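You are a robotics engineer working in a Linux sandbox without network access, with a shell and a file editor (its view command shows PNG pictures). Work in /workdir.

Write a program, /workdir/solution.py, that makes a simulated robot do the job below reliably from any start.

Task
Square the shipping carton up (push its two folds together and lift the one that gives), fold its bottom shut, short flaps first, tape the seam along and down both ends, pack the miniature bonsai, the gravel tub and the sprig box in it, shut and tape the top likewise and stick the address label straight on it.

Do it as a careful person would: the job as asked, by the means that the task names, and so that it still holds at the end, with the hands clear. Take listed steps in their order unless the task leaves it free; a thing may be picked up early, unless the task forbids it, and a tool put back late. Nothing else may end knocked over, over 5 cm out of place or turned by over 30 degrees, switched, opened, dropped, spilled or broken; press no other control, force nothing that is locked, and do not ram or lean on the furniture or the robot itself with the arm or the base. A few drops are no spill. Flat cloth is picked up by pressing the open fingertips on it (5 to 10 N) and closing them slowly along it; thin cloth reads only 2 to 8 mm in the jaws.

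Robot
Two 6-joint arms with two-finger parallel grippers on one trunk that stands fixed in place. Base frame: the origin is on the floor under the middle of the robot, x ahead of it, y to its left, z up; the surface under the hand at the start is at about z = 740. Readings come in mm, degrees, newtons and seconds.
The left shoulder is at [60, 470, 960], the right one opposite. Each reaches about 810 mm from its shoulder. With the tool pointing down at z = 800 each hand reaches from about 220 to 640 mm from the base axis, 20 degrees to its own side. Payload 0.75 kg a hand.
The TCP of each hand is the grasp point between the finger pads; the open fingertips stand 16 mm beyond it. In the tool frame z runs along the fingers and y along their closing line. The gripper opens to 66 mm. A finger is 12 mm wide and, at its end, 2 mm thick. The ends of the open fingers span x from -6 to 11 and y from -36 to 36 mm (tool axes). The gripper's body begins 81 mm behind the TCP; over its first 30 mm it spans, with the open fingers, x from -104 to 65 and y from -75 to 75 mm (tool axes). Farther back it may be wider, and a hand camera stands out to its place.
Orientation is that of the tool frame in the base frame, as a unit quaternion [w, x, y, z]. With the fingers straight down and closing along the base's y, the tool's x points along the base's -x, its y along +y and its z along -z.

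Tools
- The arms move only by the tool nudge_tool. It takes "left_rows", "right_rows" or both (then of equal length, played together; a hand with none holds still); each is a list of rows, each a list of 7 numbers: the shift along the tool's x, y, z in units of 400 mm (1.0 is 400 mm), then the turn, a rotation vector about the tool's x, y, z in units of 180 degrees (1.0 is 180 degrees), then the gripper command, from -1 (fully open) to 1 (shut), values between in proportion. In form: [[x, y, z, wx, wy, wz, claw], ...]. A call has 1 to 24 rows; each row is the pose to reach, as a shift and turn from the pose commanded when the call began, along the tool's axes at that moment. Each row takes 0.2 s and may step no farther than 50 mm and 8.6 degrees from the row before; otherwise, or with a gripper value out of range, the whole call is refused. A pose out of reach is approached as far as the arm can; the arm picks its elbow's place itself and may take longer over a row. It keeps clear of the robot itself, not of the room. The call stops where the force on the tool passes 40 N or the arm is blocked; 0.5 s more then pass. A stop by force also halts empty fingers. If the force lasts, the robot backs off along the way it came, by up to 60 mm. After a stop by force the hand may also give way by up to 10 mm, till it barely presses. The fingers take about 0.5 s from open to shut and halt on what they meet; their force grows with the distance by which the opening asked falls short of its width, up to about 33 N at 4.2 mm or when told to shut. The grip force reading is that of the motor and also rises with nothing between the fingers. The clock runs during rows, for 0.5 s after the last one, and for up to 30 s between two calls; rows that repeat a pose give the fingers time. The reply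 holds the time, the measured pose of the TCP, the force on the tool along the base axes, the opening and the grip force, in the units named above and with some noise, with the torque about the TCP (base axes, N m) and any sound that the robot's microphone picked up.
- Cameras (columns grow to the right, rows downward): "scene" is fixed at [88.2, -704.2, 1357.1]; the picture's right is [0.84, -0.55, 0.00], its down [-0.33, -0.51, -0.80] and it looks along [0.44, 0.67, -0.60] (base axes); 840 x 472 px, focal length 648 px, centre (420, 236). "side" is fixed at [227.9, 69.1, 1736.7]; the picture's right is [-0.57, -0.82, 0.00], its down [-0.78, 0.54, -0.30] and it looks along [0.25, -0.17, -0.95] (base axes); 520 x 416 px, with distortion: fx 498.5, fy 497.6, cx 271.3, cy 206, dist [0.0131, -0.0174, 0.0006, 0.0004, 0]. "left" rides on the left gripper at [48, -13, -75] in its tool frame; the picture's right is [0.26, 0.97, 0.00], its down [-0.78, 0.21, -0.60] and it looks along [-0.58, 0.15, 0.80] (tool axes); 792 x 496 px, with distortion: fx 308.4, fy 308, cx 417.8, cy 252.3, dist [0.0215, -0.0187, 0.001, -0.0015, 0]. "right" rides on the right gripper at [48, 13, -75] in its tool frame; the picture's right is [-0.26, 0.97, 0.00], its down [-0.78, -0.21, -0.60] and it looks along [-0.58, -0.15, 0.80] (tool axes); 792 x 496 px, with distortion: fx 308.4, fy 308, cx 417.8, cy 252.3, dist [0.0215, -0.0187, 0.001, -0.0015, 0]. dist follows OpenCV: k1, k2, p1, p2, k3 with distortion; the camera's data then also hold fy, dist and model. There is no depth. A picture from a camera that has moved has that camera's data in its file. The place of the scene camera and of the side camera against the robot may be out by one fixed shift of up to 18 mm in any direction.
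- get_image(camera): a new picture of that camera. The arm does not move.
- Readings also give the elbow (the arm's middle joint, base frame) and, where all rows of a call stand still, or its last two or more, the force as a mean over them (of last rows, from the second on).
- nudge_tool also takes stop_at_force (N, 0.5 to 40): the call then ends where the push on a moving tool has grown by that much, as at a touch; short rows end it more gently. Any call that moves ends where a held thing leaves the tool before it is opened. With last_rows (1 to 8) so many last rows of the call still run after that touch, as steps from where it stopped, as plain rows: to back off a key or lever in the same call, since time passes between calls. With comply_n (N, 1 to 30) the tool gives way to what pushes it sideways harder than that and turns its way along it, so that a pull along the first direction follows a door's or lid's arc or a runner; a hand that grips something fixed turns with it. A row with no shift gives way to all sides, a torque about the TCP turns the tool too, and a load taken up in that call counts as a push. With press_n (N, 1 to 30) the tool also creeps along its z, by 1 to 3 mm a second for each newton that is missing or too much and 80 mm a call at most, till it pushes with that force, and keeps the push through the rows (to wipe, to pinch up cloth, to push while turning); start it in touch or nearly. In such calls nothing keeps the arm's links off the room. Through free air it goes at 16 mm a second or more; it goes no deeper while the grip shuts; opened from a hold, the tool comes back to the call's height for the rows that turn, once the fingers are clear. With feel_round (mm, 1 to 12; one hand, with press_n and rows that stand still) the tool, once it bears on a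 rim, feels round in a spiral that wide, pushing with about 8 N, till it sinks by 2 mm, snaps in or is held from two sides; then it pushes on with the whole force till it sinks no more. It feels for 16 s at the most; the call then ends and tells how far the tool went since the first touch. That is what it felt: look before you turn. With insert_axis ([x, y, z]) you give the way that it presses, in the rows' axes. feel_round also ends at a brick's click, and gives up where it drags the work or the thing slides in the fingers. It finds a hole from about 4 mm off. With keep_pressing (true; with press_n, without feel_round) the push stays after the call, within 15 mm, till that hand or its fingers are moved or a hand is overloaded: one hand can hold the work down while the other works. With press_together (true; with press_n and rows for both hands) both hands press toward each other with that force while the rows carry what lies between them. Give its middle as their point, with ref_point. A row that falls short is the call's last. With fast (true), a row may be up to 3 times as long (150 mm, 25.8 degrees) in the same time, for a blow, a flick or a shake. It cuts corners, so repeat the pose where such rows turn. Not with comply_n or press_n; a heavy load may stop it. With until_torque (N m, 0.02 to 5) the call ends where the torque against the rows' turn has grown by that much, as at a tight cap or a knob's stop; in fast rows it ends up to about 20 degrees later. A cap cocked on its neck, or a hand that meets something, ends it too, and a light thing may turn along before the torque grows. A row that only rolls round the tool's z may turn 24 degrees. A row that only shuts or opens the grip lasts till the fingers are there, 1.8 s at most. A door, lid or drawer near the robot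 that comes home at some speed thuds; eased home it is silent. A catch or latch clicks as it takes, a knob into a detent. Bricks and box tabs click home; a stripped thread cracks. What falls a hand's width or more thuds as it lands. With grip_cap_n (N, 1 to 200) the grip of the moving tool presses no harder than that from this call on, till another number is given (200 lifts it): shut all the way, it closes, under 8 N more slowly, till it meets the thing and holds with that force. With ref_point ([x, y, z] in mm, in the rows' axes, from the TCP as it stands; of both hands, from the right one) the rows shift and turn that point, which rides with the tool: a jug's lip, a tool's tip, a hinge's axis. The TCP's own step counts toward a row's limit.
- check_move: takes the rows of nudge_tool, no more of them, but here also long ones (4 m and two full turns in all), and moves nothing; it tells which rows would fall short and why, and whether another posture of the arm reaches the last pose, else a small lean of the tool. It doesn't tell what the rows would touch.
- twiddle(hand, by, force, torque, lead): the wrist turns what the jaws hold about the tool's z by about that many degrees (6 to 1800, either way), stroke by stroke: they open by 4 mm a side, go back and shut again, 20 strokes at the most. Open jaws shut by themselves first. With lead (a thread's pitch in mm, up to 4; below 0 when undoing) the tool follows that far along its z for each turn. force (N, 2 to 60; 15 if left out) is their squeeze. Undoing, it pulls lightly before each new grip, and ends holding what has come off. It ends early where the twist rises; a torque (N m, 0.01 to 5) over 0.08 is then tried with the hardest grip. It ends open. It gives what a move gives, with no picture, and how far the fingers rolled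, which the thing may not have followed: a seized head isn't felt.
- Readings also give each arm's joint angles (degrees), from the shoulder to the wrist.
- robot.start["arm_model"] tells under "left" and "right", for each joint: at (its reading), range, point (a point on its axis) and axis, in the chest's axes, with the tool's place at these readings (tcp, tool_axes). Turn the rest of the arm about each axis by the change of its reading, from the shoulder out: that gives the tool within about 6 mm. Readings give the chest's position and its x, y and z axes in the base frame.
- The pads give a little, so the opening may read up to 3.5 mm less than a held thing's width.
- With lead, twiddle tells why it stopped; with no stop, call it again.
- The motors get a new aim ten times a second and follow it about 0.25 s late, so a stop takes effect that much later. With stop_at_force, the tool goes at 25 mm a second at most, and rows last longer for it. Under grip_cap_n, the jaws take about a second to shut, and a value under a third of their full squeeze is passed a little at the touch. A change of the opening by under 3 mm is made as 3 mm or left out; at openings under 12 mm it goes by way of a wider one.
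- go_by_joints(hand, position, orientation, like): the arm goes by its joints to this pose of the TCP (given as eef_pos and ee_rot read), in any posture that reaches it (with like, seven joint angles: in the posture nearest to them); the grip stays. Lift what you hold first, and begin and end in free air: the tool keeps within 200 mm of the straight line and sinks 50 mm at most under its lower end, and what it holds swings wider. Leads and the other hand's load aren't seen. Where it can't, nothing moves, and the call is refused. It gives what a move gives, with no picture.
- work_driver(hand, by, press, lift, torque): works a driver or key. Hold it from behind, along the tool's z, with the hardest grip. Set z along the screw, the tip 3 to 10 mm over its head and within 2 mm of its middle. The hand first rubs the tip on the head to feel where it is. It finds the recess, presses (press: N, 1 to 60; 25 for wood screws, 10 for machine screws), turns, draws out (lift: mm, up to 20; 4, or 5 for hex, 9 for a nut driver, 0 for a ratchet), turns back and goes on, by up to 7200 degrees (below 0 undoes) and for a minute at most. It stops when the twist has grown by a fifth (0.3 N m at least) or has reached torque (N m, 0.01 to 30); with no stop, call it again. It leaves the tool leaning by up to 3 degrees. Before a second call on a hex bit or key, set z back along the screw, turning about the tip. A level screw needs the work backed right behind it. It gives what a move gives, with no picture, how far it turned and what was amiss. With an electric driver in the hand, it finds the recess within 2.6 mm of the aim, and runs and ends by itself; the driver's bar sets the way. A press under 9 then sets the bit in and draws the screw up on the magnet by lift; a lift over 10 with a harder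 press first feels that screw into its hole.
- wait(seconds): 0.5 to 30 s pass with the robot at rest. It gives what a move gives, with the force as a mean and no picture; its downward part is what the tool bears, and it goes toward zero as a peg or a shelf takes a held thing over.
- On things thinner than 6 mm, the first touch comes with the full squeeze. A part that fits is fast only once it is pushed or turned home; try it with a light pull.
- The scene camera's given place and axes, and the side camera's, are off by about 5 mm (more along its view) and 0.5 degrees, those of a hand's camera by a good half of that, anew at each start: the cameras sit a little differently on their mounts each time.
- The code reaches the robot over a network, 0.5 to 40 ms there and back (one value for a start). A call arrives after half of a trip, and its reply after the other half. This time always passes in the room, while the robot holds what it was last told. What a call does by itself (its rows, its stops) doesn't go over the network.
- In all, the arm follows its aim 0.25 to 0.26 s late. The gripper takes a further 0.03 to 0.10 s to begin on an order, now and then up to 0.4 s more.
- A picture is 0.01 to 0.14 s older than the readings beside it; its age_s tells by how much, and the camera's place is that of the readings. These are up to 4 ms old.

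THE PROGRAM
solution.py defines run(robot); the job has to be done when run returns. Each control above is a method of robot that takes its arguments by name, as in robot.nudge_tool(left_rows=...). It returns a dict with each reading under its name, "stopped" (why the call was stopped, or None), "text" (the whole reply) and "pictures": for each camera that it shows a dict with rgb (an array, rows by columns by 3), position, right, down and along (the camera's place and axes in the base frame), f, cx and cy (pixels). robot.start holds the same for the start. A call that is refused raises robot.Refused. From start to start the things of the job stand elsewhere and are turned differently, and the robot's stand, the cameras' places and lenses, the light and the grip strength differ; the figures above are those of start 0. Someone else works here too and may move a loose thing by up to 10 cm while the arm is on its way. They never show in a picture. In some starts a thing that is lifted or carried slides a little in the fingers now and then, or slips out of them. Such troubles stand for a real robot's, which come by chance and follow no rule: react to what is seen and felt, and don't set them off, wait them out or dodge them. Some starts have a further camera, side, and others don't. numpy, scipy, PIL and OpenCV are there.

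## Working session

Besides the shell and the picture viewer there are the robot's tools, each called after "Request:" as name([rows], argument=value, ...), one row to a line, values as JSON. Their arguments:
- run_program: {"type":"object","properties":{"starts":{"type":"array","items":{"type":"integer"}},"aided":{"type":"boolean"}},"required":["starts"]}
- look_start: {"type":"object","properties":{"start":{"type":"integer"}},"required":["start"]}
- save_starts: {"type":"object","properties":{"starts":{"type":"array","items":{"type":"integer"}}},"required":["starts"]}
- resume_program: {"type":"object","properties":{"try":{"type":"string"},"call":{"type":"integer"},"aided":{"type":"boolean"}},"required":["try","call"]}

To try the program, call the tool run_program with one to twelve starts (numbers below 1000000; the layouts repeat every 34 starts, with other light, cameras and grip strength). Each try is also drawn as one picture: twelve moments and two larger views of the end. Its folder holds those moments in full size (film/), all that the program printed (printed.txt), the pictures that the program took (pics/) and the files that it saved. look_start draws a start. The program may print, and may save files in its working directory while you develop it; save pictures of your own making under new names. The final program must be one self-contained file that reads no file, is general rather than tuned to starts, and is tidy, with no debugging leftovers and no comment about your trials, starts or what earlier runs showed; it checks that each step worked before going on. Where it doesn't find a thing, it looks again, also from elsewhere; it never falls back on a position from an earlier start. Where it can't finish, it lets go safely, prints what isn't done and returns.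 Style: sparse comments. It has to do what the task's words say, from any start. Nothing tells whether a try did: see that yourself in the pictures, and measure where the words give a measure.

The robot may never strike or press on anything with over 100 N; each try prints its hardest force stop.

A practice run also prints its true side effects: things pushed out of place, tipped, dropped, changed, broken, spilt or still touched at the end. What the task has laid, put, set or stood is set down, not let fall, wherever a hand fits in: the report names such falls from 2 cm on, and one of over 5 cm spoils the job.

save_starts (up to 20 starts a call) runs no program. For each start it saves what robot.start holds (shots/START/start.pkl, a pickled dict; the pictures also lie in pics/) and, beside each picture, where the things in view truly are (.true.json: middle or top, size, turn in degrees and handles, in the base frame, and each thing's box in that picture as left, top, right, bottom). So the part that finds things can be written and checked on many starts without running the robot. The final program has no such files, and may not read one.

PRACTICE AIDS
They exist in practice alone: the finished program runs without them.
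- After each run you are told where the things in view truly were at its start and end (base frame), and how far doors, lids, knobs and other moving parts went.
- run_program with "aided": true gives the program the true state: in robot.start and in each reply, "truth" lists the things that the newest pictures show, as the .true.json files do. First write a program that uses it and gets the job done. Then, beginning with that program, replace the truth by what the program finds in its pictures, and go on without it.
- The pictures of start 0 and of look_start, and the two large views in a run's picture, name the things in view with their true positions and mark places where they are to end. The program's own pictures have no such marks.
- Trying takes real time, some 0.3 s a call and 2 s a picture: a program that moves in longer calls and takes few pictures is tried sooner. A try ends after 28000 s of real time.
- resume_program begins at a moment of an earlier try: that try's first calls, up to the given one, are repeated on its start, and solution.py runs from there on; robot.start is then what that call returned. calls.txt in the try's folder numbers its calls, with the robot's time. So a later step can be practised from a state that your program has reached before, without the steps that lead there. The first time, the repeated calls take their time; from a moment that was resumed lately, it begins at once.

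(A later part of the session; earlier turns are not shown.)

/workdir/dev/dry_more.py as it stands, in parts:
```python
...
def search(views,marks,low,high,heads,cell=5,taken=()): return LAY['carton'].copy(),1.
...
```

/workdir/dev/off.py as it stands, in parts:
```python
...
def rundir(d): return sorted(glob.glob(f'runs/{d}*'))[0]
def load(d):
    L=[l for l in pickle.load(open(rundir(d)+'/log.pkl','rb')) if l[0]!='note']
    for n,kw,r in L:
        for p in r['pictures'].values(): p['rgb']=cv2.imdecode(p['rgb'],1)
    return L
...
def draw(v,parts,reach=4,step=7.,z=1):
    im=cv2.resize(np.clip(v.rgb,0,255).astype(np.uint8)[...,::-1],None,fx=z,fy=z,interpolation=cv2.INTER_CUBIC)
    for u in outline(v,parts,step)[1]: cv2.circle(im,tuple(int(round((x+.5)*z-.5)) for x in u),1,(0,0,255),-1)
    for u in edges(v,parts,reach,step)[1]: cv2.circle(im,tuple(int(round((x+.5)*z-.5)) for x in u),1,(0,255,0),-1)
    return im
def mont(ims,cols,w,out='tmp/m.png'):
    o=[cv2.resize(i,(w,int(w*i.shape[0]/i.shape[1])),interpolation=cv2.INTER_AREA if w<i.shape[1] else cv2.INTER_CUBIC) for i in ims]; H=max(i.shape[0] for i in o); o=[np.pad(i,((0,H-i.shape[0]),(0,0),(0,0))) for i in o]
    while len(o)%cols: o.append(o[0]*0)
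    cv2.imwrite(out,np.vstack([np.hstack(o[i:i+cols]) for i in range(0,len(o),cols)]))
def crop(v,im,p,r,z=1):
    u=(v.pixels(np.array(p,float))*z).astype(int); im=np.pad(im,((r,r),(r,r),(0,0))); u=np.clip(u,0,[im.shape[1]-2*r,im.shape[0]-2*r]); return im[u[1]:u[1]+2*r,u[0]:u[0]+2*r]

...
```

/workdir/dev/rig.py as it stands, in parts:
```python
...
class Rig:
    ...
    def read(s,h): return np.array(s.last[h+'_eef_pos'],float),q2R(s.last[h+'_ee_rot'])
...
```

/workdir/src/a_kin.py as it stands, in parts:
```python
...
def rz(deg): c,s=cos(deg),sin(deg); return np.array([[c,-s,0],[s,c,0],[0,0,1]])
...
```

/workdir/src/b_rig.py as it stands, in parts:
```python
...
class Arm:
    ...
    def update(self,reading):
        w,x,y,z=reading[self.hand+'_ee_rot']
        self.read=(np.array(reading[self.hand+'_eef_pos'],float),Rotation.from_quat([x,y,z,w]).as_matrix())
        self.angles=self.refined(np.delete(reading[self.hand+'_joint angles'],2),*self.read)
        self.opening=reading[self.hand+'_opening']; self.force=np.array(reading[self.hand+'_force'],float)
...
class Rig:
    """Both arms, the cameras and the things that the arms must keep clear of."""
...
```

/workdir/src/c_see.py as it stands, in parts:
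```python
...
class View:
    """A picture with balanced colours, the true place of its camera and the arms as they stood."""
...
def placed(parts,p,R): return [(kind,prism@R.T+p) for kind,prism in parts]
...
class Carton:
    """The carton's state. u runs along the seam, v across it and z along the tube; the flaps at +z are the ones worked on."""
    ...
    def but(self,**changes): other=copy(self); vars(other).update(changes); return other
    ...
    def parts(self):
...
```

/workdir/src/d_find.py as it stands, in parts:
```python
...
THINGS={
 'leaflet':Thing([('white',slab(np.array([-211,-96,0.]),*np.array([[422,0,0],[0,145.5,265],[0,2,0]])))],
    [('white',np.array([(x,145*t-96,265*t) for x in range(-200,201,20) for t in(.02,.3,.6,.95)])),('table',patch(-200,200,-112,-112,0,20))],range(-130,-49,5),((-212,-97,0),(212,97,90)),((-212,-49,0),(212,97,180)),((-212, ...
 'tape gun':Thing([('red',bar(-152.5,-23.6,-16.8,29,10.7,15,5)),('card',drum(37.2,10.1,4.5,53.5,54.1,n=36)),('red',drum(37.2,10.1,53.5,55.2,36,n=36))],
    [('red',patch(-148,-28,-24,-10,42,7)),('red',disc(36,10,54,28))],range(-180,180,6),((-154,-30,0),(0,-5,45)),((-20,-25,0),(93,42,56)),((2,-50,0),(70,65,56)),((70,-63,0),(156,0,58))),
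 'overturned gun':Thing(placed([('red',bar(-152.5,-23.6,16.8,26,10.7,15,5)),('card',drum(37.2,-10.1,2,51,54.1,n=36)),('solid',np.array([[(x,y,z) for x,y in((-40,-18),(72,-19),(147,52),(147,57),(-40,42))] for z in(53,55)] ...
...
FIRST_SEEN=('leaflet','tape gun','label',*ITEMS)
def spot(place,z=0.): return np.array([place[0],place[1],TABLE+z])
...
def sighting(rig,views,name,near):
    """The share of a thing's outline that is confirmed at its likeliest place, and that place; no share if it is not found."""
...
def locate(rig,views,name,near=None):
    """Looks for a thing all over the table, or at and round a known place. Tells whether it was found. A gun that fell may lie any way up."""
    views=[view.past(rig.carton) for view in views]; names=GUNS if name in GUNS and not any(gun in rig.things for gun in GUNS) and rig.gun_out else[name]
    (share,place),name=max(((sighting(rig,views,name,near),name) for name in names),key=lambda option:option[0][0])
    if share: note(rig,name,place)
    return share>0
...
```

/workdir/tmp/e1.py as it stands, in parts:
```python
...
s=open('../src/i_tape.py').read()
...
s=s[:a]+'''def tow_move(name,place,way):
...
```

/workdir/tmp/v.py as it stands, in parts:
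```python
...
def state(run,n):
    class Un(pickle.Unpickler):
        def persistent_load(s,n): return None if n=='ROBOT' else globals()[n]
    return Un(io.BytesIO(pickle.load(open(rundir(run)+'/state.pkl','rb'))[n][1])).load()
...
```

```bash
cd /workdir && sed -n '/== 5/,/== 6/p;/== 10/,/== 12/p' runs/111_start41/out.txt | cut -c1-170 | grep -v '^[0-9]* hold' | head -70
```

```text
== 5 fold the bottom flaps #207
212 track 3 <386,15,-84.7 s92.3 0,0,0,0> 72 1.6 |T 382,10 y-85 t90 lw91 rb-2
223 edge l:0.8,0.5,5.8 r:5.2,-0.9,10.4 |T 384,10 y-85 t90 kt2 lb59 lw91 rb55
227 track 3 <388,13,-85.0 s94.3 26,30,0,0> 70 1.6 |T 384,10 y-86 t90 ft2 lb27 lw91 rb25
229 track 4 <387,17,-84.7 s91.1 27,27,0,0> 73 0.6 |T 384,10 y-86 t90 kt1 ft2 lb27 lw91 rb25
234 track 3 <386,16,-84.6 s90.8 27,27,0,0> 87 0.6 |T 384,10 y-86 t90 ft2 lb27 lw91 rb25
243 over l:-2,-3.7,0.6 r:-1.9,5.4,3.1 |T 382,11.5 y-86 t90 fb-4 ft3 lb141 lw91 rb140
249 track 3 <385,18,-85.0 s90.0 62,94,0,0> 71 0.4 |T 384,11.5 y-86 t90 fb-2 ft2 lb86 lw90 rb93
251 track 4 <387,18,-84.6 s89.8 76,94,0,0> 78 0.5 |T 384,11.5 y-86 t90 fb-2 ft2 lb86 lw90 rb91
253 track 5 <387,18,-84.8 s90.0 76,94,0,0> 80 0.4 |T 384,11.5 y-86 t90 fb-2 ft2 lb86 lw90 rb90
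257 track 3 <387,18,-84.6 s89.6 76,94,0,0> 76 0.4 |T 384,11.5 y-86 t90 fb-2 ft2 lb86 lw90 rb90
263 over l:-0.1,2.5,-4.7 r:1.4,1.2,1.8 |T 382,38 y-86 t90 fb-1 ft1 lb131 lw87 rb86
269 track 3 <384,45,-85.5 s86.8 68,94,0,0> 74 0.6 |T 382,38 y-86 t90 kt1 fb-1 ft1 lb86 lw87 rb86
271 track 4 <384,45,-85.6 s87.0 75,94,0,0> 78 0.5 |T 382,38 y-86 t90 kt1 fb-1 ft1 lb86 lw87 rb86
273 track 5 <385,45,-85.8 s87.4 75,94,0,0> 83 0.4 |T 382,38 y-86 t90 kt1 fb-1 ft1 lb86 lw87 rb86
277 track 3 <385,45,-85.3 s86.7 75,94,0,0> 74 0.6 |T 382,38 y-86 t90 kt1 fb-1 ft1 lb86 lw87 rb86
282 over l:0.3,3.1,-2.2 r:2,0.6,4.7 |T 381,64 y-88 t90 fb-1 ft1 lb130 lw87 rb85
288 track 3 <382,77,-87.4 s87.4 72,94,0,0> 74 0.4 |T 381,71 y-88 t90 kt1 fb-1 ft1 lb86 lw87 rb85
290 track 4 <382,77,-87.4 s87.2 75,94,0,0> 79 0.4 |T 381,71 y-88 t90 kt1 fb-1 ft1 lb86 lw87 rb85
292 track 5 <382,77,-87.6 s87.4 76,94,0,0> 83 0.4 |T 381,71 y-88 t90 kt1 fb-1 ft1 lb86 lw87 rb85
Trouble in the step "fold the bottom flaps": the left short flap does not stay down
fold_flaps:1416 fold_short_flaps:923
313 review <384,78,-87.7 s87.4 81,83,-1.9,0.6> 95 |T 381,71 y-88 t90 fb-1 ft1 lb86 lw87
319 track 3 <384,77,-87.4 s86.8 81,83,-1.9,0.6> 77 0.5 |T 381,71 y-88 t90 fb-1 ft1 lb86 lw87 rb85
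326 over l:-1.9,-5.4,1.2 r:-2.7,3.3,1.3 |T 380,70 y-88 t90 fb-2 ft2 lb141 lw87 rb141
332 track 3 <382,77,-87.4 s86.7 64,94,-1.9,0.6> 70 0.5 |T 380,70 y-88 t90 fb-2 ft2 lb88 lw87 rb97
334 track 4 <382,77,-87.5 s86.8 71,94,-1.9,0.6> 73 0.4 |T 380,70 y-88 t90 fb-2 ft2 lb88 lw87 rb96
336 track 5 <382,77,-87.6 s87.1 76,94,-1.9,0.6> 75 0.4 |T 380,70 y-88 t90 fb-2 ft2 lb88 lw87 rb96
340 track 3 <382,77,-87.3 s86.7 76,94,-1.9,0.6> 71 0.5 |T 380,70 y-88 t90 fb-2 ft2 lb88 lw87 rb96
346 over l:-2.1,-2,-0.4 r:-2.5,-1,-3.5 |T 380,74 y-88 t90 fb-2 ft2 lb142 lw88 rb97
352 track 3 <382,84,-87.0 s86.8 66,94,-1.9,0.6> 74 0.5 |T 380,78 y-88 t90 fb-2 ft1 lb86 lw87 rb92
354 track 4 <383,84,-87.1 s86.9 66,94,-1.9,0.6> 78 0.4 |T 380,78 y-88 t90 fb-2 ft1 lb86 lw87 rb92
356 track 5 <383,84,-87.2 s87.2 76,94,-1.9,0.6> 81 0.4 |T 380,78 y-88 t90 fb-2 ft1 lb86 lw87 rb92
360 track 3 <383,84,-86.9 s86.8 76,94,-1.9,0.6> 71 0.5 |T 380,78 y-88 t90 fb-2 ft1 lb86 lw87 rb92
368 over l:-0.9,-0.8,2.1 r:-1.9,-1.8,-0.9 |T 380,81 y-88 t90 fb-1 ft1 lb142 lw88 rb92
374 track 3 <381,93,-87.8 s86.9 66,94,-1.9,0.6> 72 0.5 |T 379,86 y-89 t90 fb-1 ft1 lb86 lw87 rb90
376 track 4 <381,93,-87.8 s87.0 76,94,-1.9,0.6> 79 0.5 |T 379,86 y-89 t90 fb-1 ft1 lb86 lw87 rb90
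378 track 5 <382,93,-88.0 s87.2 76,94,-1.9,0.6> 82 0.4 |T 379,86 y-89 t90 fb-1 ft1 lb86 lw87 rb90
388 track 3 <383,93,-87.9 s87.2 76,94,-1.9,0.6> 55 0.5 |T 379,86 y-89 t90 fb-1 ft1 lb86 lw87 rb90
391 track 3 <384,93,-87.5 s86.9 76,94,-1.9,0.6> 64 0.5 |T 379,86 y-89 t90 fb-1 ft1 lb86 lw87 rb90
395 track 3 <383,93,-87.9 s87.3 76,94,-1.9,0.6> 54 0.6 |T 379,86 y-89 t90 fb-1 ft1 lb86 lw87 rb90
398 track 3 <383,93,-87.9 s87.2 76,94,-1.9,0.6> 55 0.5 |T 379,86 y-89 t90 fb-1 ft1 lb86 lw87 rb90
406 track 4 <382,93,-88.7 s87.8 76,94,-1.9,0.6> 65 0.4 |T 379,86 y-89 t90 fb-1 ft1 lb86 lw87 rb89
415 track 3 <383,93,-87.9 s87.1 76,94,-1.9,0.6> 56 0.6 |T 379,86 y-89 t90 fb-1 ft1 lb86 lw87 rb89
422 pinch 2.7
426 creased l:2.8,-0.1,-0.1 r:-1.1,-2.2,0.3 |T 382,86 y-89 t90 kb69 fb-1 lb88 lw88 rb89
433 track 3 <384,94,-88.2 s87.5 76,94,-1.9,41> 74 0.6 |T 380,86 y-89 t90 kb39 fb-1 lb86 lw88 rb89
438 track 3 <387,69,-89.0 s87.4 76,85,-1.9,41> 78 2.4 |T 380,86 y-89 t90 kb39 kt2 fb-1 lb86 lw88 rb88
445 track 4 <383,93,-88.5 s88.2 76,85,-1.9,41> 76 0.5 |T 380,86 y-89 t90 kb39 fb-1 lb86 lw88 rb88
445 station <380,-175,-50.0 s90.0 76,85,-1.9,41> 34 7.7,10,9.5,10,4.6,10
454 track 3 <386,88,-88.8 s91.0 76,85,-1.9,41> 71 1.7 |T 380,86 y-89 t90 kb39 fb-1 lb86 lw88 rb88
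457 pinch 2.7
463 creased l:-3.2,-2.3,1.8 r:-1.6,0.4,-3.2 |T 367,-176 y-50 t90 kb39 fb67 ft1 lb91 lw88 rb88
470 track 3 <375,-167,-48.6 s88.1 76,85,38,41> 74 0.5 |T 370,-174 y-49 t90 kb39 kt1 fb38 lb88 lw88 rb88
== 6 tape the bottom #470
== 10 pack the items #740
743 take sprig box 370,413,29 |T 372,407,757 y27 t0 0,0,36,20
746 opening 49
751 track 3 <363,101,-100.0 s97.0B 0,0,-19.7,-20> 65 0.9 |T 360,102 y-101 t90 kt-20 ft-21 lw88
758 in l:1.3,-1.3,1.4 r:-3.8,-0.6,-2 |T 371,145,888 y-101 t1
764 low l:0.1,0.1,-0.6 r:-4,-0.7,-2 |T 370,147,778 y-101 t0
767 l:0.3,-0.2,2
771 out l:-0.5,2.3,-1.6 r:-4,-0.8,-1.9 |uvz -55,1.6,-32 y0 t0
775 take gravel tub 312,309,0 |T 312,304,771 y177 t0 40,21,58,0
778 opening 51
784 track 3 <364,103,-100.2 s92.3B 0,0,-19.7,-20> 73 1.1 |T 360,102 y-101 t90 kt-20 ft-21 lw88
787 in l:0.4,0.3,0.9 r:-4.1,-1,-1.7 |T 348,30,901 y-143 t0
793 low l:-0.3,0.2,-1.2 r:-4.2,-1,-1.7 |T 347,30,791 y-143 t0
796 l:3.1,2.7,2.6
800 out l:0,2,-2.1 r:-4.2,-1.1,-1.6 |uvz 79,4.2,-19 y-42 t0
```

```bash
cd /workdir && cat > tmp/lf.py <<'E'
import glob,re
rows=[]
for d in sorted(glob.glob('runs/09[3-9]*')+glob.glob('runs/1*')):
    try: L=open(d+'/out.txt').read().split('\n')
    except: continue
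    for i,l in enumerate(L):
        if re.match(r'\d+ over ',l):
            o=re.search(r' l[bt](\d+)',l); est=[]; tr=None
            for m in L[i+1:i+5]:
                k=re.match(r'\d+ track (\d) <[^ ]* s[^ ]* ([-\d.]+),',m)
                if not k or est and k.group(1)=='3': break
                est.append(k.group(2)); t=re.findall(r' l[bt](\d+)',m); tr=t[-1] if t else tr
            rows.append((d[5:],l.split()[2],o and o.group(1),tr,est))
import collections
print(len(rows),collections.Counter((r[3]) for r in rows))
print(sorted(collections.Counter(int(float(r[4][-1])) for r in rows if r[4]).items()))
for r in rows:
    if r[3] and r[4] and (int(r[3])<85 or float(r[4][-1])<=82): print(*r)
E
python3 tmp/lf.py | cut -c1-250; python3 tmp/v.py 111_start41 247 254
```

```text
175 Counter({'86': 70, None: 47, '85': 39, '90': 10, '88': 6, '91': 2, '89': 1})
[(25, 2), (26, 8), (27, 1), (31, 5), (36, 1), (41, 2), (61, 1), (71, 1), (75, 1), (76, 13), (81, 3), (85, 2), (86, 53), (87, 29), (88, 3), (89, 1), (90, 1), (91, 1)]
093_start13 l:-3.5,-5.6,2.9 141 90 ['6.2', '31', '31']
093_start13 l:-1.3,-3.8,4.5 141 86 ['6.4', '31', '31']
093_start13 l:0.6,-5.4,2.7 141 86 ['41', '31', '36']
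093_start13 l:-1.8,-5.2,2.4 141 86 ['41', '41', '26']
093_start13 l:-1.9,-4.3,4.1 141 86 ['6', '41', '26']
093_start13 l:0.7,-5.4,3.2 141 86 ['7', '41', '26']
093_start13 l:0.4,-5.3,2.6 141 86 ['41', '41', '26']
093_start13 l:-1.7,-4.4,4 141 86 ['41', '5.7', '26']
093_start13 l:-1,-5.7,2.6 140 86 ['4.7', '4.9', '31']
093_start13 l:-2.1,-4.7,2.9 141 88 ['41', '41', '27']
093_start2 l:-0.5,-4.5,3.5 141 86 ['62', '61', '61']
093_start7 l:-1.7,-4.9,2.1 141 90 ['41', '41', '41']
093_start7 l:-2.4,-5.3,2 141 86 ['41', '41', '26']
093_start7 l:-0.6,-3.9,3.2 141 86 ['41', '41', '41']
093_start7 l:-2.1,-4.8,1.4 141 88 ['6.2', '41', '25']
093_start7 l:-3.7,-4.9,2.8 141 86 ['6.1', '6.1', '25']
093_start7 l:-2.3,-4.5,2.9 141 86 ['5.3', '36', '26']
093_start7 l:-2,-4.2,1.7 141 86 ['41', '41', '31']
093_start7 l:-0.9,-3.7,3.2 141 86 ['41', '41', '31']
093_start7 l:-2,-4.7,3.4 141 86 ['41', '41', '26']
097_start18 l:-2.8,-4.2,1.8 141 86 ['81']
097_start18 l:0.7,-4.9,1.6 141 86 ['81']
103_start29 l:-1.3,-6.2,0.7 141 85 ['81']
111_start41 l:-2,-3.7,0.6 141 86 ['62', '76', '76']
111_start41 l:-0.1,2.5,-4.7 131 86 ['68', '75', '75']
111_start41 l:0.3,3.1,-2.2 130 86 ['72', '75', '76']
111_start41 l:-1.9,-5.4,1.2 141 88 ['64', '71', '76']
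111_start41 l:-2.1,-2,-0.4 142 86 ['66', '66', '76']
111_start41 l:-0.9,-0.8,2.1 142 86 ['66', '76', '76']
111_start41 l:-2.4,-4.4,-0.7 141 86 ['61', '76', '76']
111_start41 l:-3.1,-4.6,0.4 142 86 ['62', '61', '76']
111_start41 l:-1.8,-3.9,1.4 142 86 ['61', '61', '71']
111_start41 l:-2,-4.4,1.5 141 86 ['61', '76', '76']
111_start41 l:-1.7,-5.1,0.5 141 86 ['61', '61', '76']
111_start41 l:-2.5,-3.5,1.9 141 86 ['61', '76', '76']
111_start41 l:-1,-4.4,2 141 86 ['61', '76', '76']
111_start41 l:-1.4,-3.6,2.3 141 86 ['61', '76', '76']
111_start41 l:-2.3,-2.6,2.8 141 86 ['61', '62', '76']
247s 248l 249r 251l 253l
```

```bash
cd /workdir && cat > tmp/w1.py <<'E'
exec(open('dev/off.py').read())
import io
def snap(run,step):
    class Un(pickle.Unpickler):
        def persistent_load(s,n): return globals().get(n)
    rig=Rig.__new__(Rig); vars(rig).update(vars(Un(io.BytesIO(pickle.load(open(rundir(run)+'/state.pkl','rb'))[step][1])).load())); return rig
def views_at(run,rig,calls):
    L=pickle.load(open(rundir(run)+'/log.pkl','rb')); out={}
    for i,(n,kw,r) in enumerate(L[:max(calls)+1]):
        if 'left_eef_pos' in r:
            for a in rig.arms.values(): a.update(r)
        if i in calls:
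            for c,p in r['pictures'].items():
                if c!='side': out.setdefault(i,[]).append(View(rig,c,dict(p,rgb=cv2.imdecode(p['rgb'],1))))
    return out
E
cat > tmp/w2.py <<'E'
exec(open('tmp/w1.py').read())
rig=snap('111_start41',6); V=views_at('111_start41',rig,[251,253,803,804,806,812]); ims=[]
c=Carton(387,18,-84.8,90).but(left=86,right=90)
for i in(251,253): v=V[i][0]; ims.append(draw(v,c.parts(),5))
for i in(803,804,806,812):
  for v in V.get(i,[]):
    p=np.array([458,317,0.]); im=draw(v,placed(THINGS['bonsai'].parts,spot(p),rz(0)),4,5.,2); ims.append(crop(v,im,spot(p,45),200,2)); print(i,v.name)
print(rig.tints); mont(ims,3,560)
E
python3 tmp/w2.py; python3 tmp/v.py 111_start41 800 815
```

```text
803 left
804 scene
806 left
812 left
{'scene': (1564, array([-0.1, -0. ])), 'left': (978, array([-0. , -0.1])), 'right': (1136, array([-0. , -0.1]))}
800l 801l 803l 804s 806l 807s 809l 810s 812l 813s
```

View /workdir/tmp/m.png

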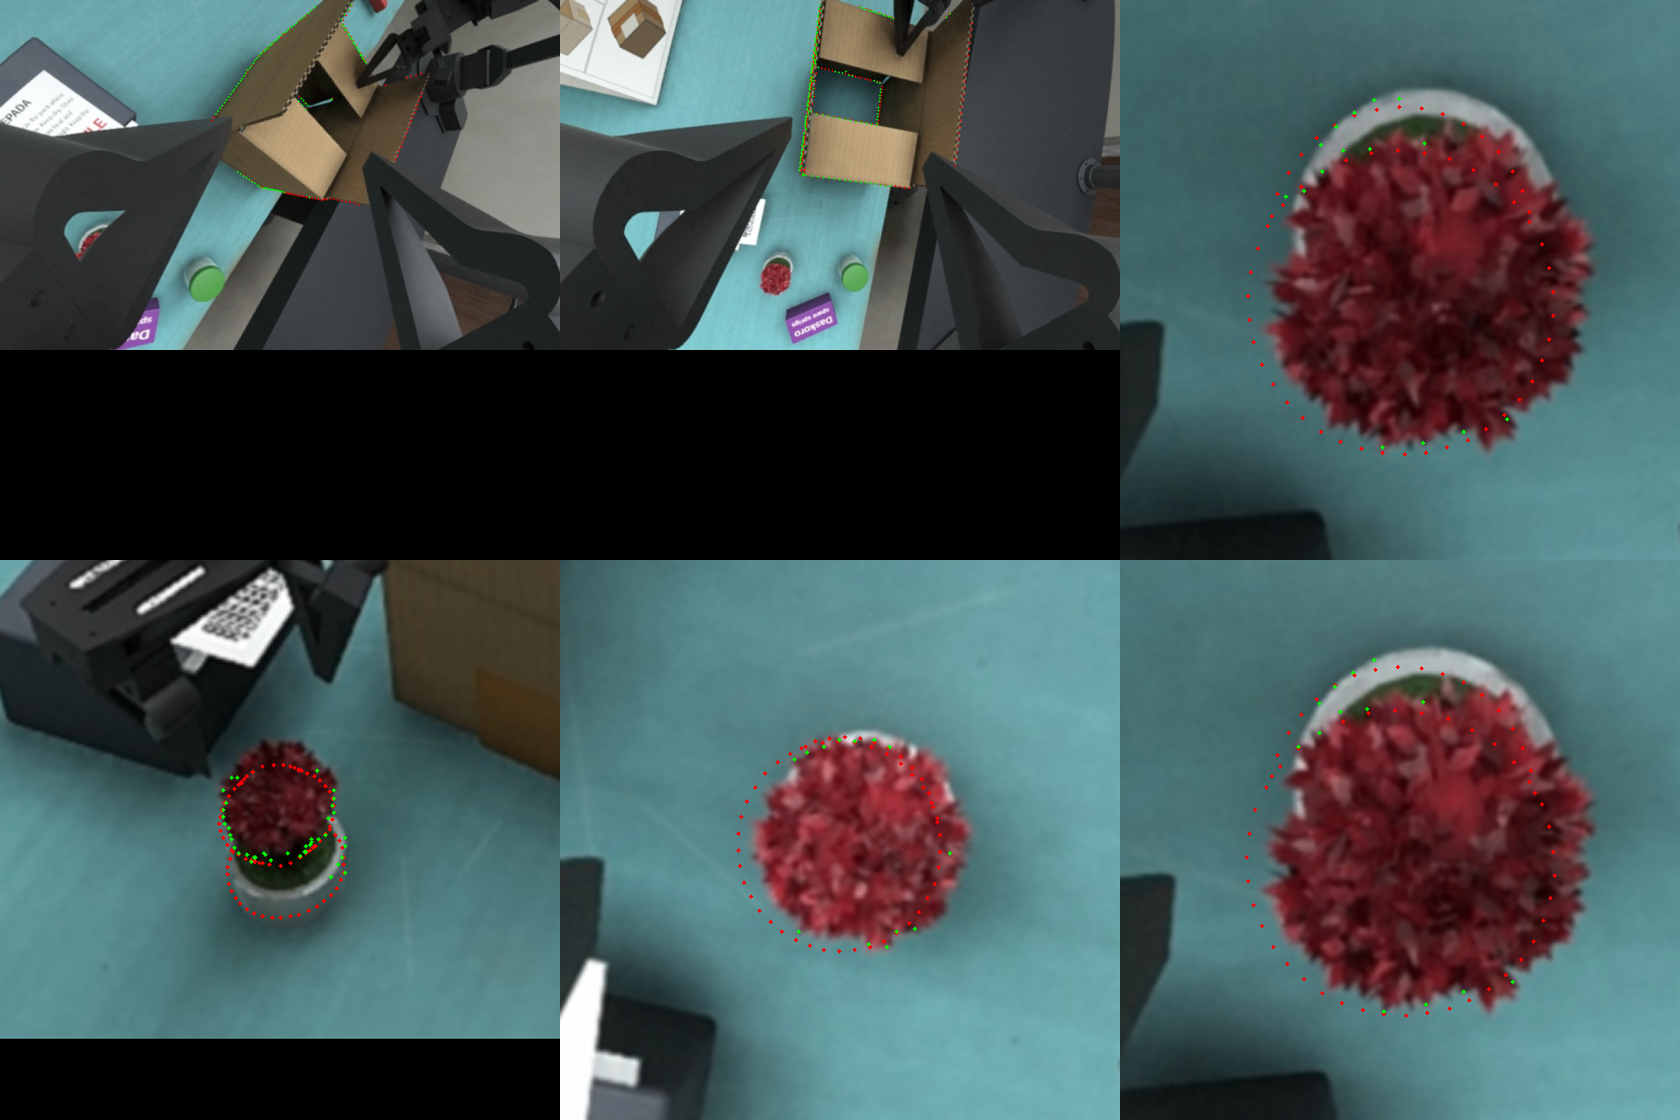

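```bash
cd /workdir && sed -n '1,/== 1/p' runs/111_start50/out.txt | cut -c1-220 | grep -v 'not found'; cat > tmp/w3.py <<'E'
exec(open('tmp/w1.py').read())
def DBG(*a): print(*a)
rig=snap('111_start50',1); print(rig.places); V=views_at('111_start50',rig,range(1,64)); ks=sorted(V); print(ks); views=[V[k][0] for k in ks[-21:]]; views=[V[k][0] for k in ks if V[k][0].name=='scene'][1:2]+views[-20:]
rig.things={}; rig.carton=None
for name in FIRST_SEEN: print(name,sighting(rig,views,name,None)); locate(rig,views,name)
E
python3 tmp/w3.py
```

```text
== 0 find the things #0
55 share 90 <477,-193,-92.4 s2.0L 0,0,0,0> |T 483,-195 y-93 t0 lw2
survey:690 find:625
138 share 89 <478,-195,-92.8 s2.0L 0,0,0,0> |T 483,-195 y-93 t0 lw2
146 leaflet=864,-168,-86 tape gun=571,-556,18.7 label=566,60,-102 sprig box=345,42,-102 gravel tub=518,233,0 bonsai=430,7.5,0 0,294
== 1 make room for the carton #146
{'leaflet': array([ 863.6, -167.9,  -85.8]), 'tape gun': array([ 570.6, -556. ,   18.7]), 'label': array([ 566.2,   60.1, -102.2]), 'sprig box': array([ 344.5,   42.5, -101.7]), 'gravel tub': array([517.6, 232.8,  -0. ]), 'bonsai': array([430.4,   7.5,   0. ])}
[1, 2, 3, 8, 10, 13, 15, 17, 19, 22, 24, 26, 28, 31, 33, 35, 37, 39, 41, 43, 50, 57, 59, 61, 63]
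leaflet (np.float64(0.8932806324110671), array([ 862.7, -168.3,  -85.8]))
tape gun (np.float64(0.7922595332953899), array([ 570. , -556.7,   18.6]))
not found label [ 750 -150  -95] 43.779802322387695 [ 756.1 -150.8  -96.4] 31.93717277486911 [1.9 1.  1.3] 
label (np.float64(0.0), array([ 756.1, -150.8,  -96.4]))
not found label [ 750 -150  -95] 43.779802322387695 [ 756.1 -150.8  -96.4] 31.93717277486911 [1.9 1.  1.3] 
sprig box (np.float64(0.8635514018691589), array([ 345.3,   42.4, -101.6]))
gravel tub (np.float64(0.8354430379746836), array([520.8, 230.9,   1.3]))
bonsai (np.float64(0.6350947158524427), array([430.1,   7.3,  -6.9]))
```

```bash
cd /workdir && cat src/j_turn.py src/k_pack.py src/e_plan.py; cat tmp/sub.py
```

```text
#: Turning the carton over
DIAGONAL=34.7
def cage_pose(hand,centre,head,angle,roll):
    """An open hand round one upright edge of the carton, which is turned by an angle about its level diagonal."""
    toward=-level(head)*SIDE[hand]; M=spin(-level(head)*angle); R=M@orient(bearing(toward),22*cos(angle),roll)
    return by_tip(centre-toward*111.8-M@cross(UP,toward)*9.9-R[:,0]*6*np.clip(R[:,0]@toward*5,-1,1),R)
def caged_path(carton,goal,hand,roll):
    """The hand's way while it helps to turn the carton over at the goal, or else to slide it there."""
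    first,start=carton.head-DIAGONAL,carton.at(0,0,-11)
    if goal.closed_below==carton.closed_below: return [cage_pose(hand,state.at(0,0,-11),state.head-DIAGONAL,0,roll) for state in(carton.toward(goal,t) for t in np.linspace(0,1,13))]
    last,end=goal.head+DIAGONAL,goal.at(0,0,11); path=[cage_pose(hand,start+UP*z,first,0,roll) for z in(0,15,30,50)]
    for t in np.linspace(0,1,31)[1:]: path.append(cage_pose(hand,spot(start+(end-start)*t,171+30*sin(180*t)-25*t*t),first+(last-first)*t,180*t,roll))
    return path+[cage_pose(hand,end+UP*z,last,180,roll) for z in(55,35,20,10,4,0)]
def drawn_back(pose,back,up=0.): return pose[0]-level(bearing(pose[1][:,2]))*back+UP*up,pose[1]
def cage_move(hand,start=None,goal=None):
    """A hand's part in moving the shut carton, for that carton as its start or else as its goal."""
    def path(carton,roll):
        poses=caged_path(start or carton,goal or carton,hand,roll)
        return [drawn_back(poses[0],45),*poses[::3],drawn_back(poses[-1],55,25)]
    return Move(hand,path,(180,0),56)
def carry_caged(rig,goal):
    """Moves the shut carton, holding it by two opposite upright edges."""
    carton,*rolls=approach(rig,*(cage_move(hand,goal=goal) for hand in HANDS)); paths={hand:caged_path(carton,goal,hand,roll) for hand,roll in zip(HANDS,rolls)}
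    rig.move_both({h:drawn_back(paths[h][0],5) for h in HANDS},15); rig.settle(*HANDS)
    for part in([0,0,0],[1,2,3],*np.array_split(range(4,len(paths['left'])),4)):
        if part[0]>len(paths['left'])/2: expect(rig,goal)
        across=unit(paths['right'][part[-1]][0]-paths['left'][part[-1]][0])
        for hand in HANDS: rig[hand].exert(UP*.6-across*SIDE[hand]*6); rig[hand].held='carton'
        rig.play({h:[paths[h][k] for k in part] for h in HANDS}); DBG_LOOK(part[-1])
    for hand in HANDS: rig[hand].exert(); rig[hand].held=None
    rig.grip(HANDS,66,2); rig.move_both({h:drawn_back(paths[h][-1],55,25) for h in HANDS},12); track(rig)
UPRIGHT=Carton(385,5,-95,closed_below=True)
def turn_over(rig):
    """Turns the carton onto its taped bottom."""
    if rig.carton.closed_below: return
    within_reach(rig,[cage_move(hand,goal=UPRIGHT) for hand in HANDS],taping_place); later=packing_place(rig)
    carry_caged(rig,station(rig,[*(cage_move(hand,start=rig.carton) for hand in HANDS),*(splay_move(hand,later) for hand in HANDS)],UPRIGHT,range(340,446,15),range(-100,51,15),range(-110,-79,5)))

#: Packing
SLOTS={'sprig box':(-62,0,7.5),'gravel tub':(79,180,7.5),'bonsai':(17,180,4.5)}
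SPLAYED={'left':'back','right':'front'}
def splay_pose(carton,hand,style,angle,back=0.):
    """A hand pinching the top edge of a long flap."""
    lean,roll=style; upward=UP*cos(angle)-carton.wall(SPLAYED[hand])[1]*sin(angle); along=-SIDE[hand]*carton.d
    return carton.flap(SPLAYED[hand],angle,66+back,0,np.interp(lean,[35,55],[20,45])*SIDE[hand]),frame(along*sin(lean)-upward*cos(lean),cross(upward,along))@rz(roll)
def splay_move(hand,goal=None):
    def path(carton,style):
        first=getattr(carton,SPLAYED[hand]); last=carton.toward(goal or carton,1)
        return [splay_pose(carton,hand,style,first,35),splay_pose(carton,hand,style,first),*(splay_pose(last,hand,style,angle) for angle in(first,-22,-45))]
    return Move(hand,path,list(product((55,45,35),(0,180))),44)
def in_carton(carton,name,place,style,u):
    """An item's place in the carton, with the heading that spares the wrist a long turn."""
    head=place[2]+bearing(carton.mid-shoulder('left'))-bearing(spot(place)-shoulder('left'))
    return np.array([*carton.at(u,0,0)[:2],head+wrap(carton.head+SLOTS[name][1]-style[0]-head)])
def lowering(carton,name,place,style):
    """From over the rim to the carton's floor, passing clear of the end walls."""
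    u,_,floor=SLOTS[name]; clear=np.clip(u,-52,68)
    return [above(grasp_pose(in_carton(carton,name,place,style,u),style),z) for u,z in((min(clear,20),200),(clear,130),(clear,floor+14),(u,floor+4),(u,floor))]
def packing(carton,name,place,style):
    over=in_carton(carton,name,place,style,np.clip(SLOTS[name][0],-52,20))
    return [*(above(grasp_pose(place,style),z) for z in(0,100)),*carrying(place,over,style,200)]
def pack_move(rig,name,place):
    def path(carton,style): return [grasp_pose(place,style,95),*packing(carton,name,place,style)[::2],*lowering(carton,name,place,style)[:3]]
    return Move('left',path,grasp_styles('left',name,place,True),66,(name,),2)
def packing_place(rig):
    splayed=Carton(375,25,-80,closed_below=True).but(front=-20,back=-20)
    return station(rig,[*(pack_move(rig,name,rig.places[name]) for name in ITEMS if name in rig.things),*map(splay_move,HANDS),*FLAP_MOVES],splayed,range(345,466,15),range(-20,101,15),range(-100,-64,5))
def splay(rig):
    """Carries the carton to where it is packed and bends its long flaps outward, to let the gripper in."""
    goal=packing_place(rig); within_reach(rig,[splay_move(hand,goal) for hand in HANDS],packing_place); carton,*styles=approach(rig,*(splay_move(hand,goal) for hand in HANDS)); goal=carton.toward(goal.but(shear=carton.shear),1)
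    def poses(state,t=0.,back=0.): return {h:splay_pose(state,h,style,getattr(carton,SPLAYED[h])*(1-t)-45*t,back) for h,style in zip(HANDS,styles)}
    def follow(steps): rig.play({h:[step[h] for step in steps] for h in HANDS})
    rig.move_both(poses(carton,0,30)); rig.settle(*HANDS); rig.move_both(poses(carton),15); rig.settle(*HANDS); pinch(rig,HANDS)
    follow([poses(carton.toward(goal,t)) for t in np.linspace(0,1,int(apart(carton,goal)/12)+2)[1:]])
    for hand in HANDS: out=goal.wall(SPLAYED[hand])[1]; rig[hand].exert(out*3-UP*2,cross(UP,out)*.35)
    follow([poses(goal,t) for t in np.linspace(0,1,10)[1:]]); rig.wait(5); DBG_LOOK('splayed')
    for hand in HANDS: rig[hand].exert(); rig[hand].held=None
    follow([poses(goal,t) for t in np.linspace(1,.45,6)[1:]]); rig.grip(HANDS,24,3); rig.move_both(poses(goal,.45,50),15); expect(rig,goal.but(front=-20,back=-20))
    rest(rig,'right'); carton=track(rig,loose=('front','back'))
    if max(carton.front,carton.back)>-10: raise Trouble('the long flaps do not stay out')
def is_packed(rig,name):
    """Whether the item's colour is seen inside the carton."""
    carton=rig.carton; points=np.array([[carton.at(u,v,-20) for u in range(-100,101,5)] for v in range(-65,66,5)])
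    def seen(views): return any((view.past(carton).votes(THINGS[name].marks[0][0],points)[0]>0).sum()>25 for view in views)
    return seen(rig.look('left')) or seen(look_at(rig,'left',carton.mid,distances=(330,400),downs=(88,78)))
def pack(rig,name):
    within_reach(rig,[pack_move(rig,name,rig.places[name])],packing_place); style,=take(rig,'left',name,lambda place:pack_move(rig,name,place).best(rig,rig.carton)[1:]); place=rig.places[name]
    path=packing(rig.carton,name,place,style); rig.move('left',*path[2],step=20); rig.play({'left':path[3:]}); rig.settle('left',tolerance=2,tries=2)
    carton=rig.carton
    if apart(carton,track(rig,('right',)))>20 or not rig.packed: carton=rig.carton
    expect(rig,carton); path=lowering(carton,name,place,style); rig.move('left',*path[0]); rig.move('left',*path[1],step=20); rig.settle('left'); DBG_LOOK('in',of=name,cam='left')
    rig.move('left',*path[2],step=10); rig.settle('left'); DBG_LOOK('low',of=name,cam='left'); set_down(rig,'left',path[4]); DBG(MISS('left'))
    rig.move('left',*path[2]); rig.move('left',*path[1],step=25); rig.move('left',*path[0],step=25); DBG_LOOK('out',inside=name,cam='left')
    if not is_packed(rig,name): raise Trouble(f'the {name} is not in the carton')
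    rig.packed.append(name)
def pack_all(rig):
    for name in ITEMS:
        if name not in rig.packed: pack(rig,name)

#: Choosing where and how to work
ENOUGH=10.
class Move:
    """A hand's part in a step: its path for a state of the carton, the styles to choose from, its finger gap, the things it may touch and how many of its first poses must stay off the carton."""
    def __init__(self,hand,path,styles=((),),gap=0,skip=(),outside=0): self.hand,self.path,self.styles,self.gap,self.skip,self.outside=hand,path,styles,gap,skip,outside
    def rate(self,rig,carton,style):
        path=self.path(carton,style); balls=hand_balls(self.hand,self.gap); room=rig.rate(self.hand,path,self.gap,('carton','table',*self.skip))
        if room<-20 or not self.outside: return room
        return min(room,(block_gap(carton.block(),np.array([p+balls[:,:3]@R.T for p,R,*_ in path[:self.outside]]))-balls[:,3]).min())
    def best(self,rig,carton,enough=ENOUGH):
        """The rating of the first style whose path is comfortable, or else of the best one, and that style."""
        best=(-np.inf,None)
        for style in self.styles:
            best=max(best,(min(self.rate(rig,carton,style),enough),style),key=lambda option:option[0])
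            if best[0]>=enough: break
        return best
def can_make(rig,moves,carton=None,least=-3): return all(move.best(rig,carton or rig.carton)[0]>least for move in moves)
def room_for(rig,carton):
    points=np.vstack([carton.marks()[0][1]@rz(carton.head).T+spot((carton.x,carton.y)),corners(carton.parts())])
    return min(block_gap(thing,points).min()-10 for name,thing in rig.things.items() if name!='carton')
def footing(rig,carton):
    """Room between the carton and other things, or between its base and the table's edge."""
    if carton.lying: base,overhang=corners(carton.parts()),85
    else: base,overhang=np.array([middle+along*length*t for middle,_,along,length,_ in map(carton.wall,FLAPS) for t in(-.14,.14)]),12*carton.closed_below
    return min(room_for(rig,carton),(base[:,0]-np.polyval(rig.edge,base[:,1])).min()+overhang)
class Sweep:
    """The room that the carton itself needs while it changes its shape."""
    def __init__(self,*changes): self.changes=changes
    def best(self,rig,carton): return min(room_for(rig,carton.but(**change)) for change in self.changes),None
def station(rig,moves,like,xs,ys,heads,attainable=lambda carton:True):
    """The place for the carton, near the given one, from which the hands make their moves most comfortably."""
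    def cost(carton): return np.hypot(carton.x-like.x,carton.y-like.y)/40+abs(carton.head-like.head)/8+5*(carton is not like)
    best=(-30,None); moves=list(moves)
    for carton in sorted([like,*(like.but(x=x,y=y,head=head) for x,y,head in product(xs,ys,heads))],key=cost):
        if ENOUGH-cost(carton)<=best[0]: break
        score=min(ENOUGH,footing(rig,carton))-cost(carton)
        for k,move in enumerate(moves):
            if score<=best[0]: break
            score=min(score,move.best(rig,carton)[0]-cost(carton))
            if score<=best[0]: moves.insert(0,moves.pop(k))
        if score>best[0] and (carton is like or attainable(carton)): best=(score,carton)
    if best[1] is None: raise Trouble('there is no room for the carton')
    DBG('station',best[1],footing(rig,best[1]),[move.best(rig,best[1])[0] for move in moves])
    return best[1]
def apart(a,b): return np.hypot(a.x-b.x,a.y-b.y)+3*abs(a.head-b.head)
def go(rig,hand,path,gap):
    """Travels to the start of a path, after sending the other hand away if that is in the way."""
    Q=postures(hand,path)[1]
    if Q is not None and not rig[OTHER[hand]].held and rig.clearance(hand,Q[:1],gap,tuple(rig.things))<20: rest(rig,OTHER[hand])
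    rig.travel(hand,path[0],gap,path[1:])
def approach(rig,*moves):
    """Brings the hands to the start of their moves and looks again. Returns the carton and each move's style."""
    for attempt in range(5):
        before=rig.carton; styles=[move.best(rig,before)[1] for move in moves]
        for move,style in zip(moves,styles): go(rig,move.hand,move.path(before,style),move.gap)
        rig.settle(*(move.hand for move in moves),tolerance=2.5,tries=1)
        try: track(rig,(),place=3,shear=2)
        except Trouble:
            if attempt<2: track(rig); continue
        if apart(before,rig.carton)<30: return rig.carton,*styles
    raise Trouble('the carton does not stay in one place')
def close_in(rig,hand,name,plan,path_of,gap):
    """Brings a hand before a thing and looks again until it is seen to stay there. Returns its place and what plan made of it."""
    confirmed=False
    for _ in range(5):
        place=rig.places[name]; planned=plan(place); go(rig,hand,path_of(place,planned),gap); rig.settle(hand,tolerance=2,tries=1)
        seen=locate(rig,rig.look(hand,'scene'),name,place)
        if norm(rig.places[name]-place)<15 and(seen or confirmed): return rig.places[name],planned
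        confirmed=not seen and norm(find(rig,name,(hand,))-place)<8
    raise Trouble(f'the {name} does not stay in one place')
def above(pose,height): return pose[0]+UP*height,*pose[1:]
def sub(f,*pairs):
    s=open('/workdir/src/'+f).read()
    for a,b in zip(pairs[::2],pairs[1::2]):
        assert s.count(a)==1,(f,a,s.count(a)); s=s.replace(a,b)
    open('/workdir/src/'+f,'w').write(s)
```

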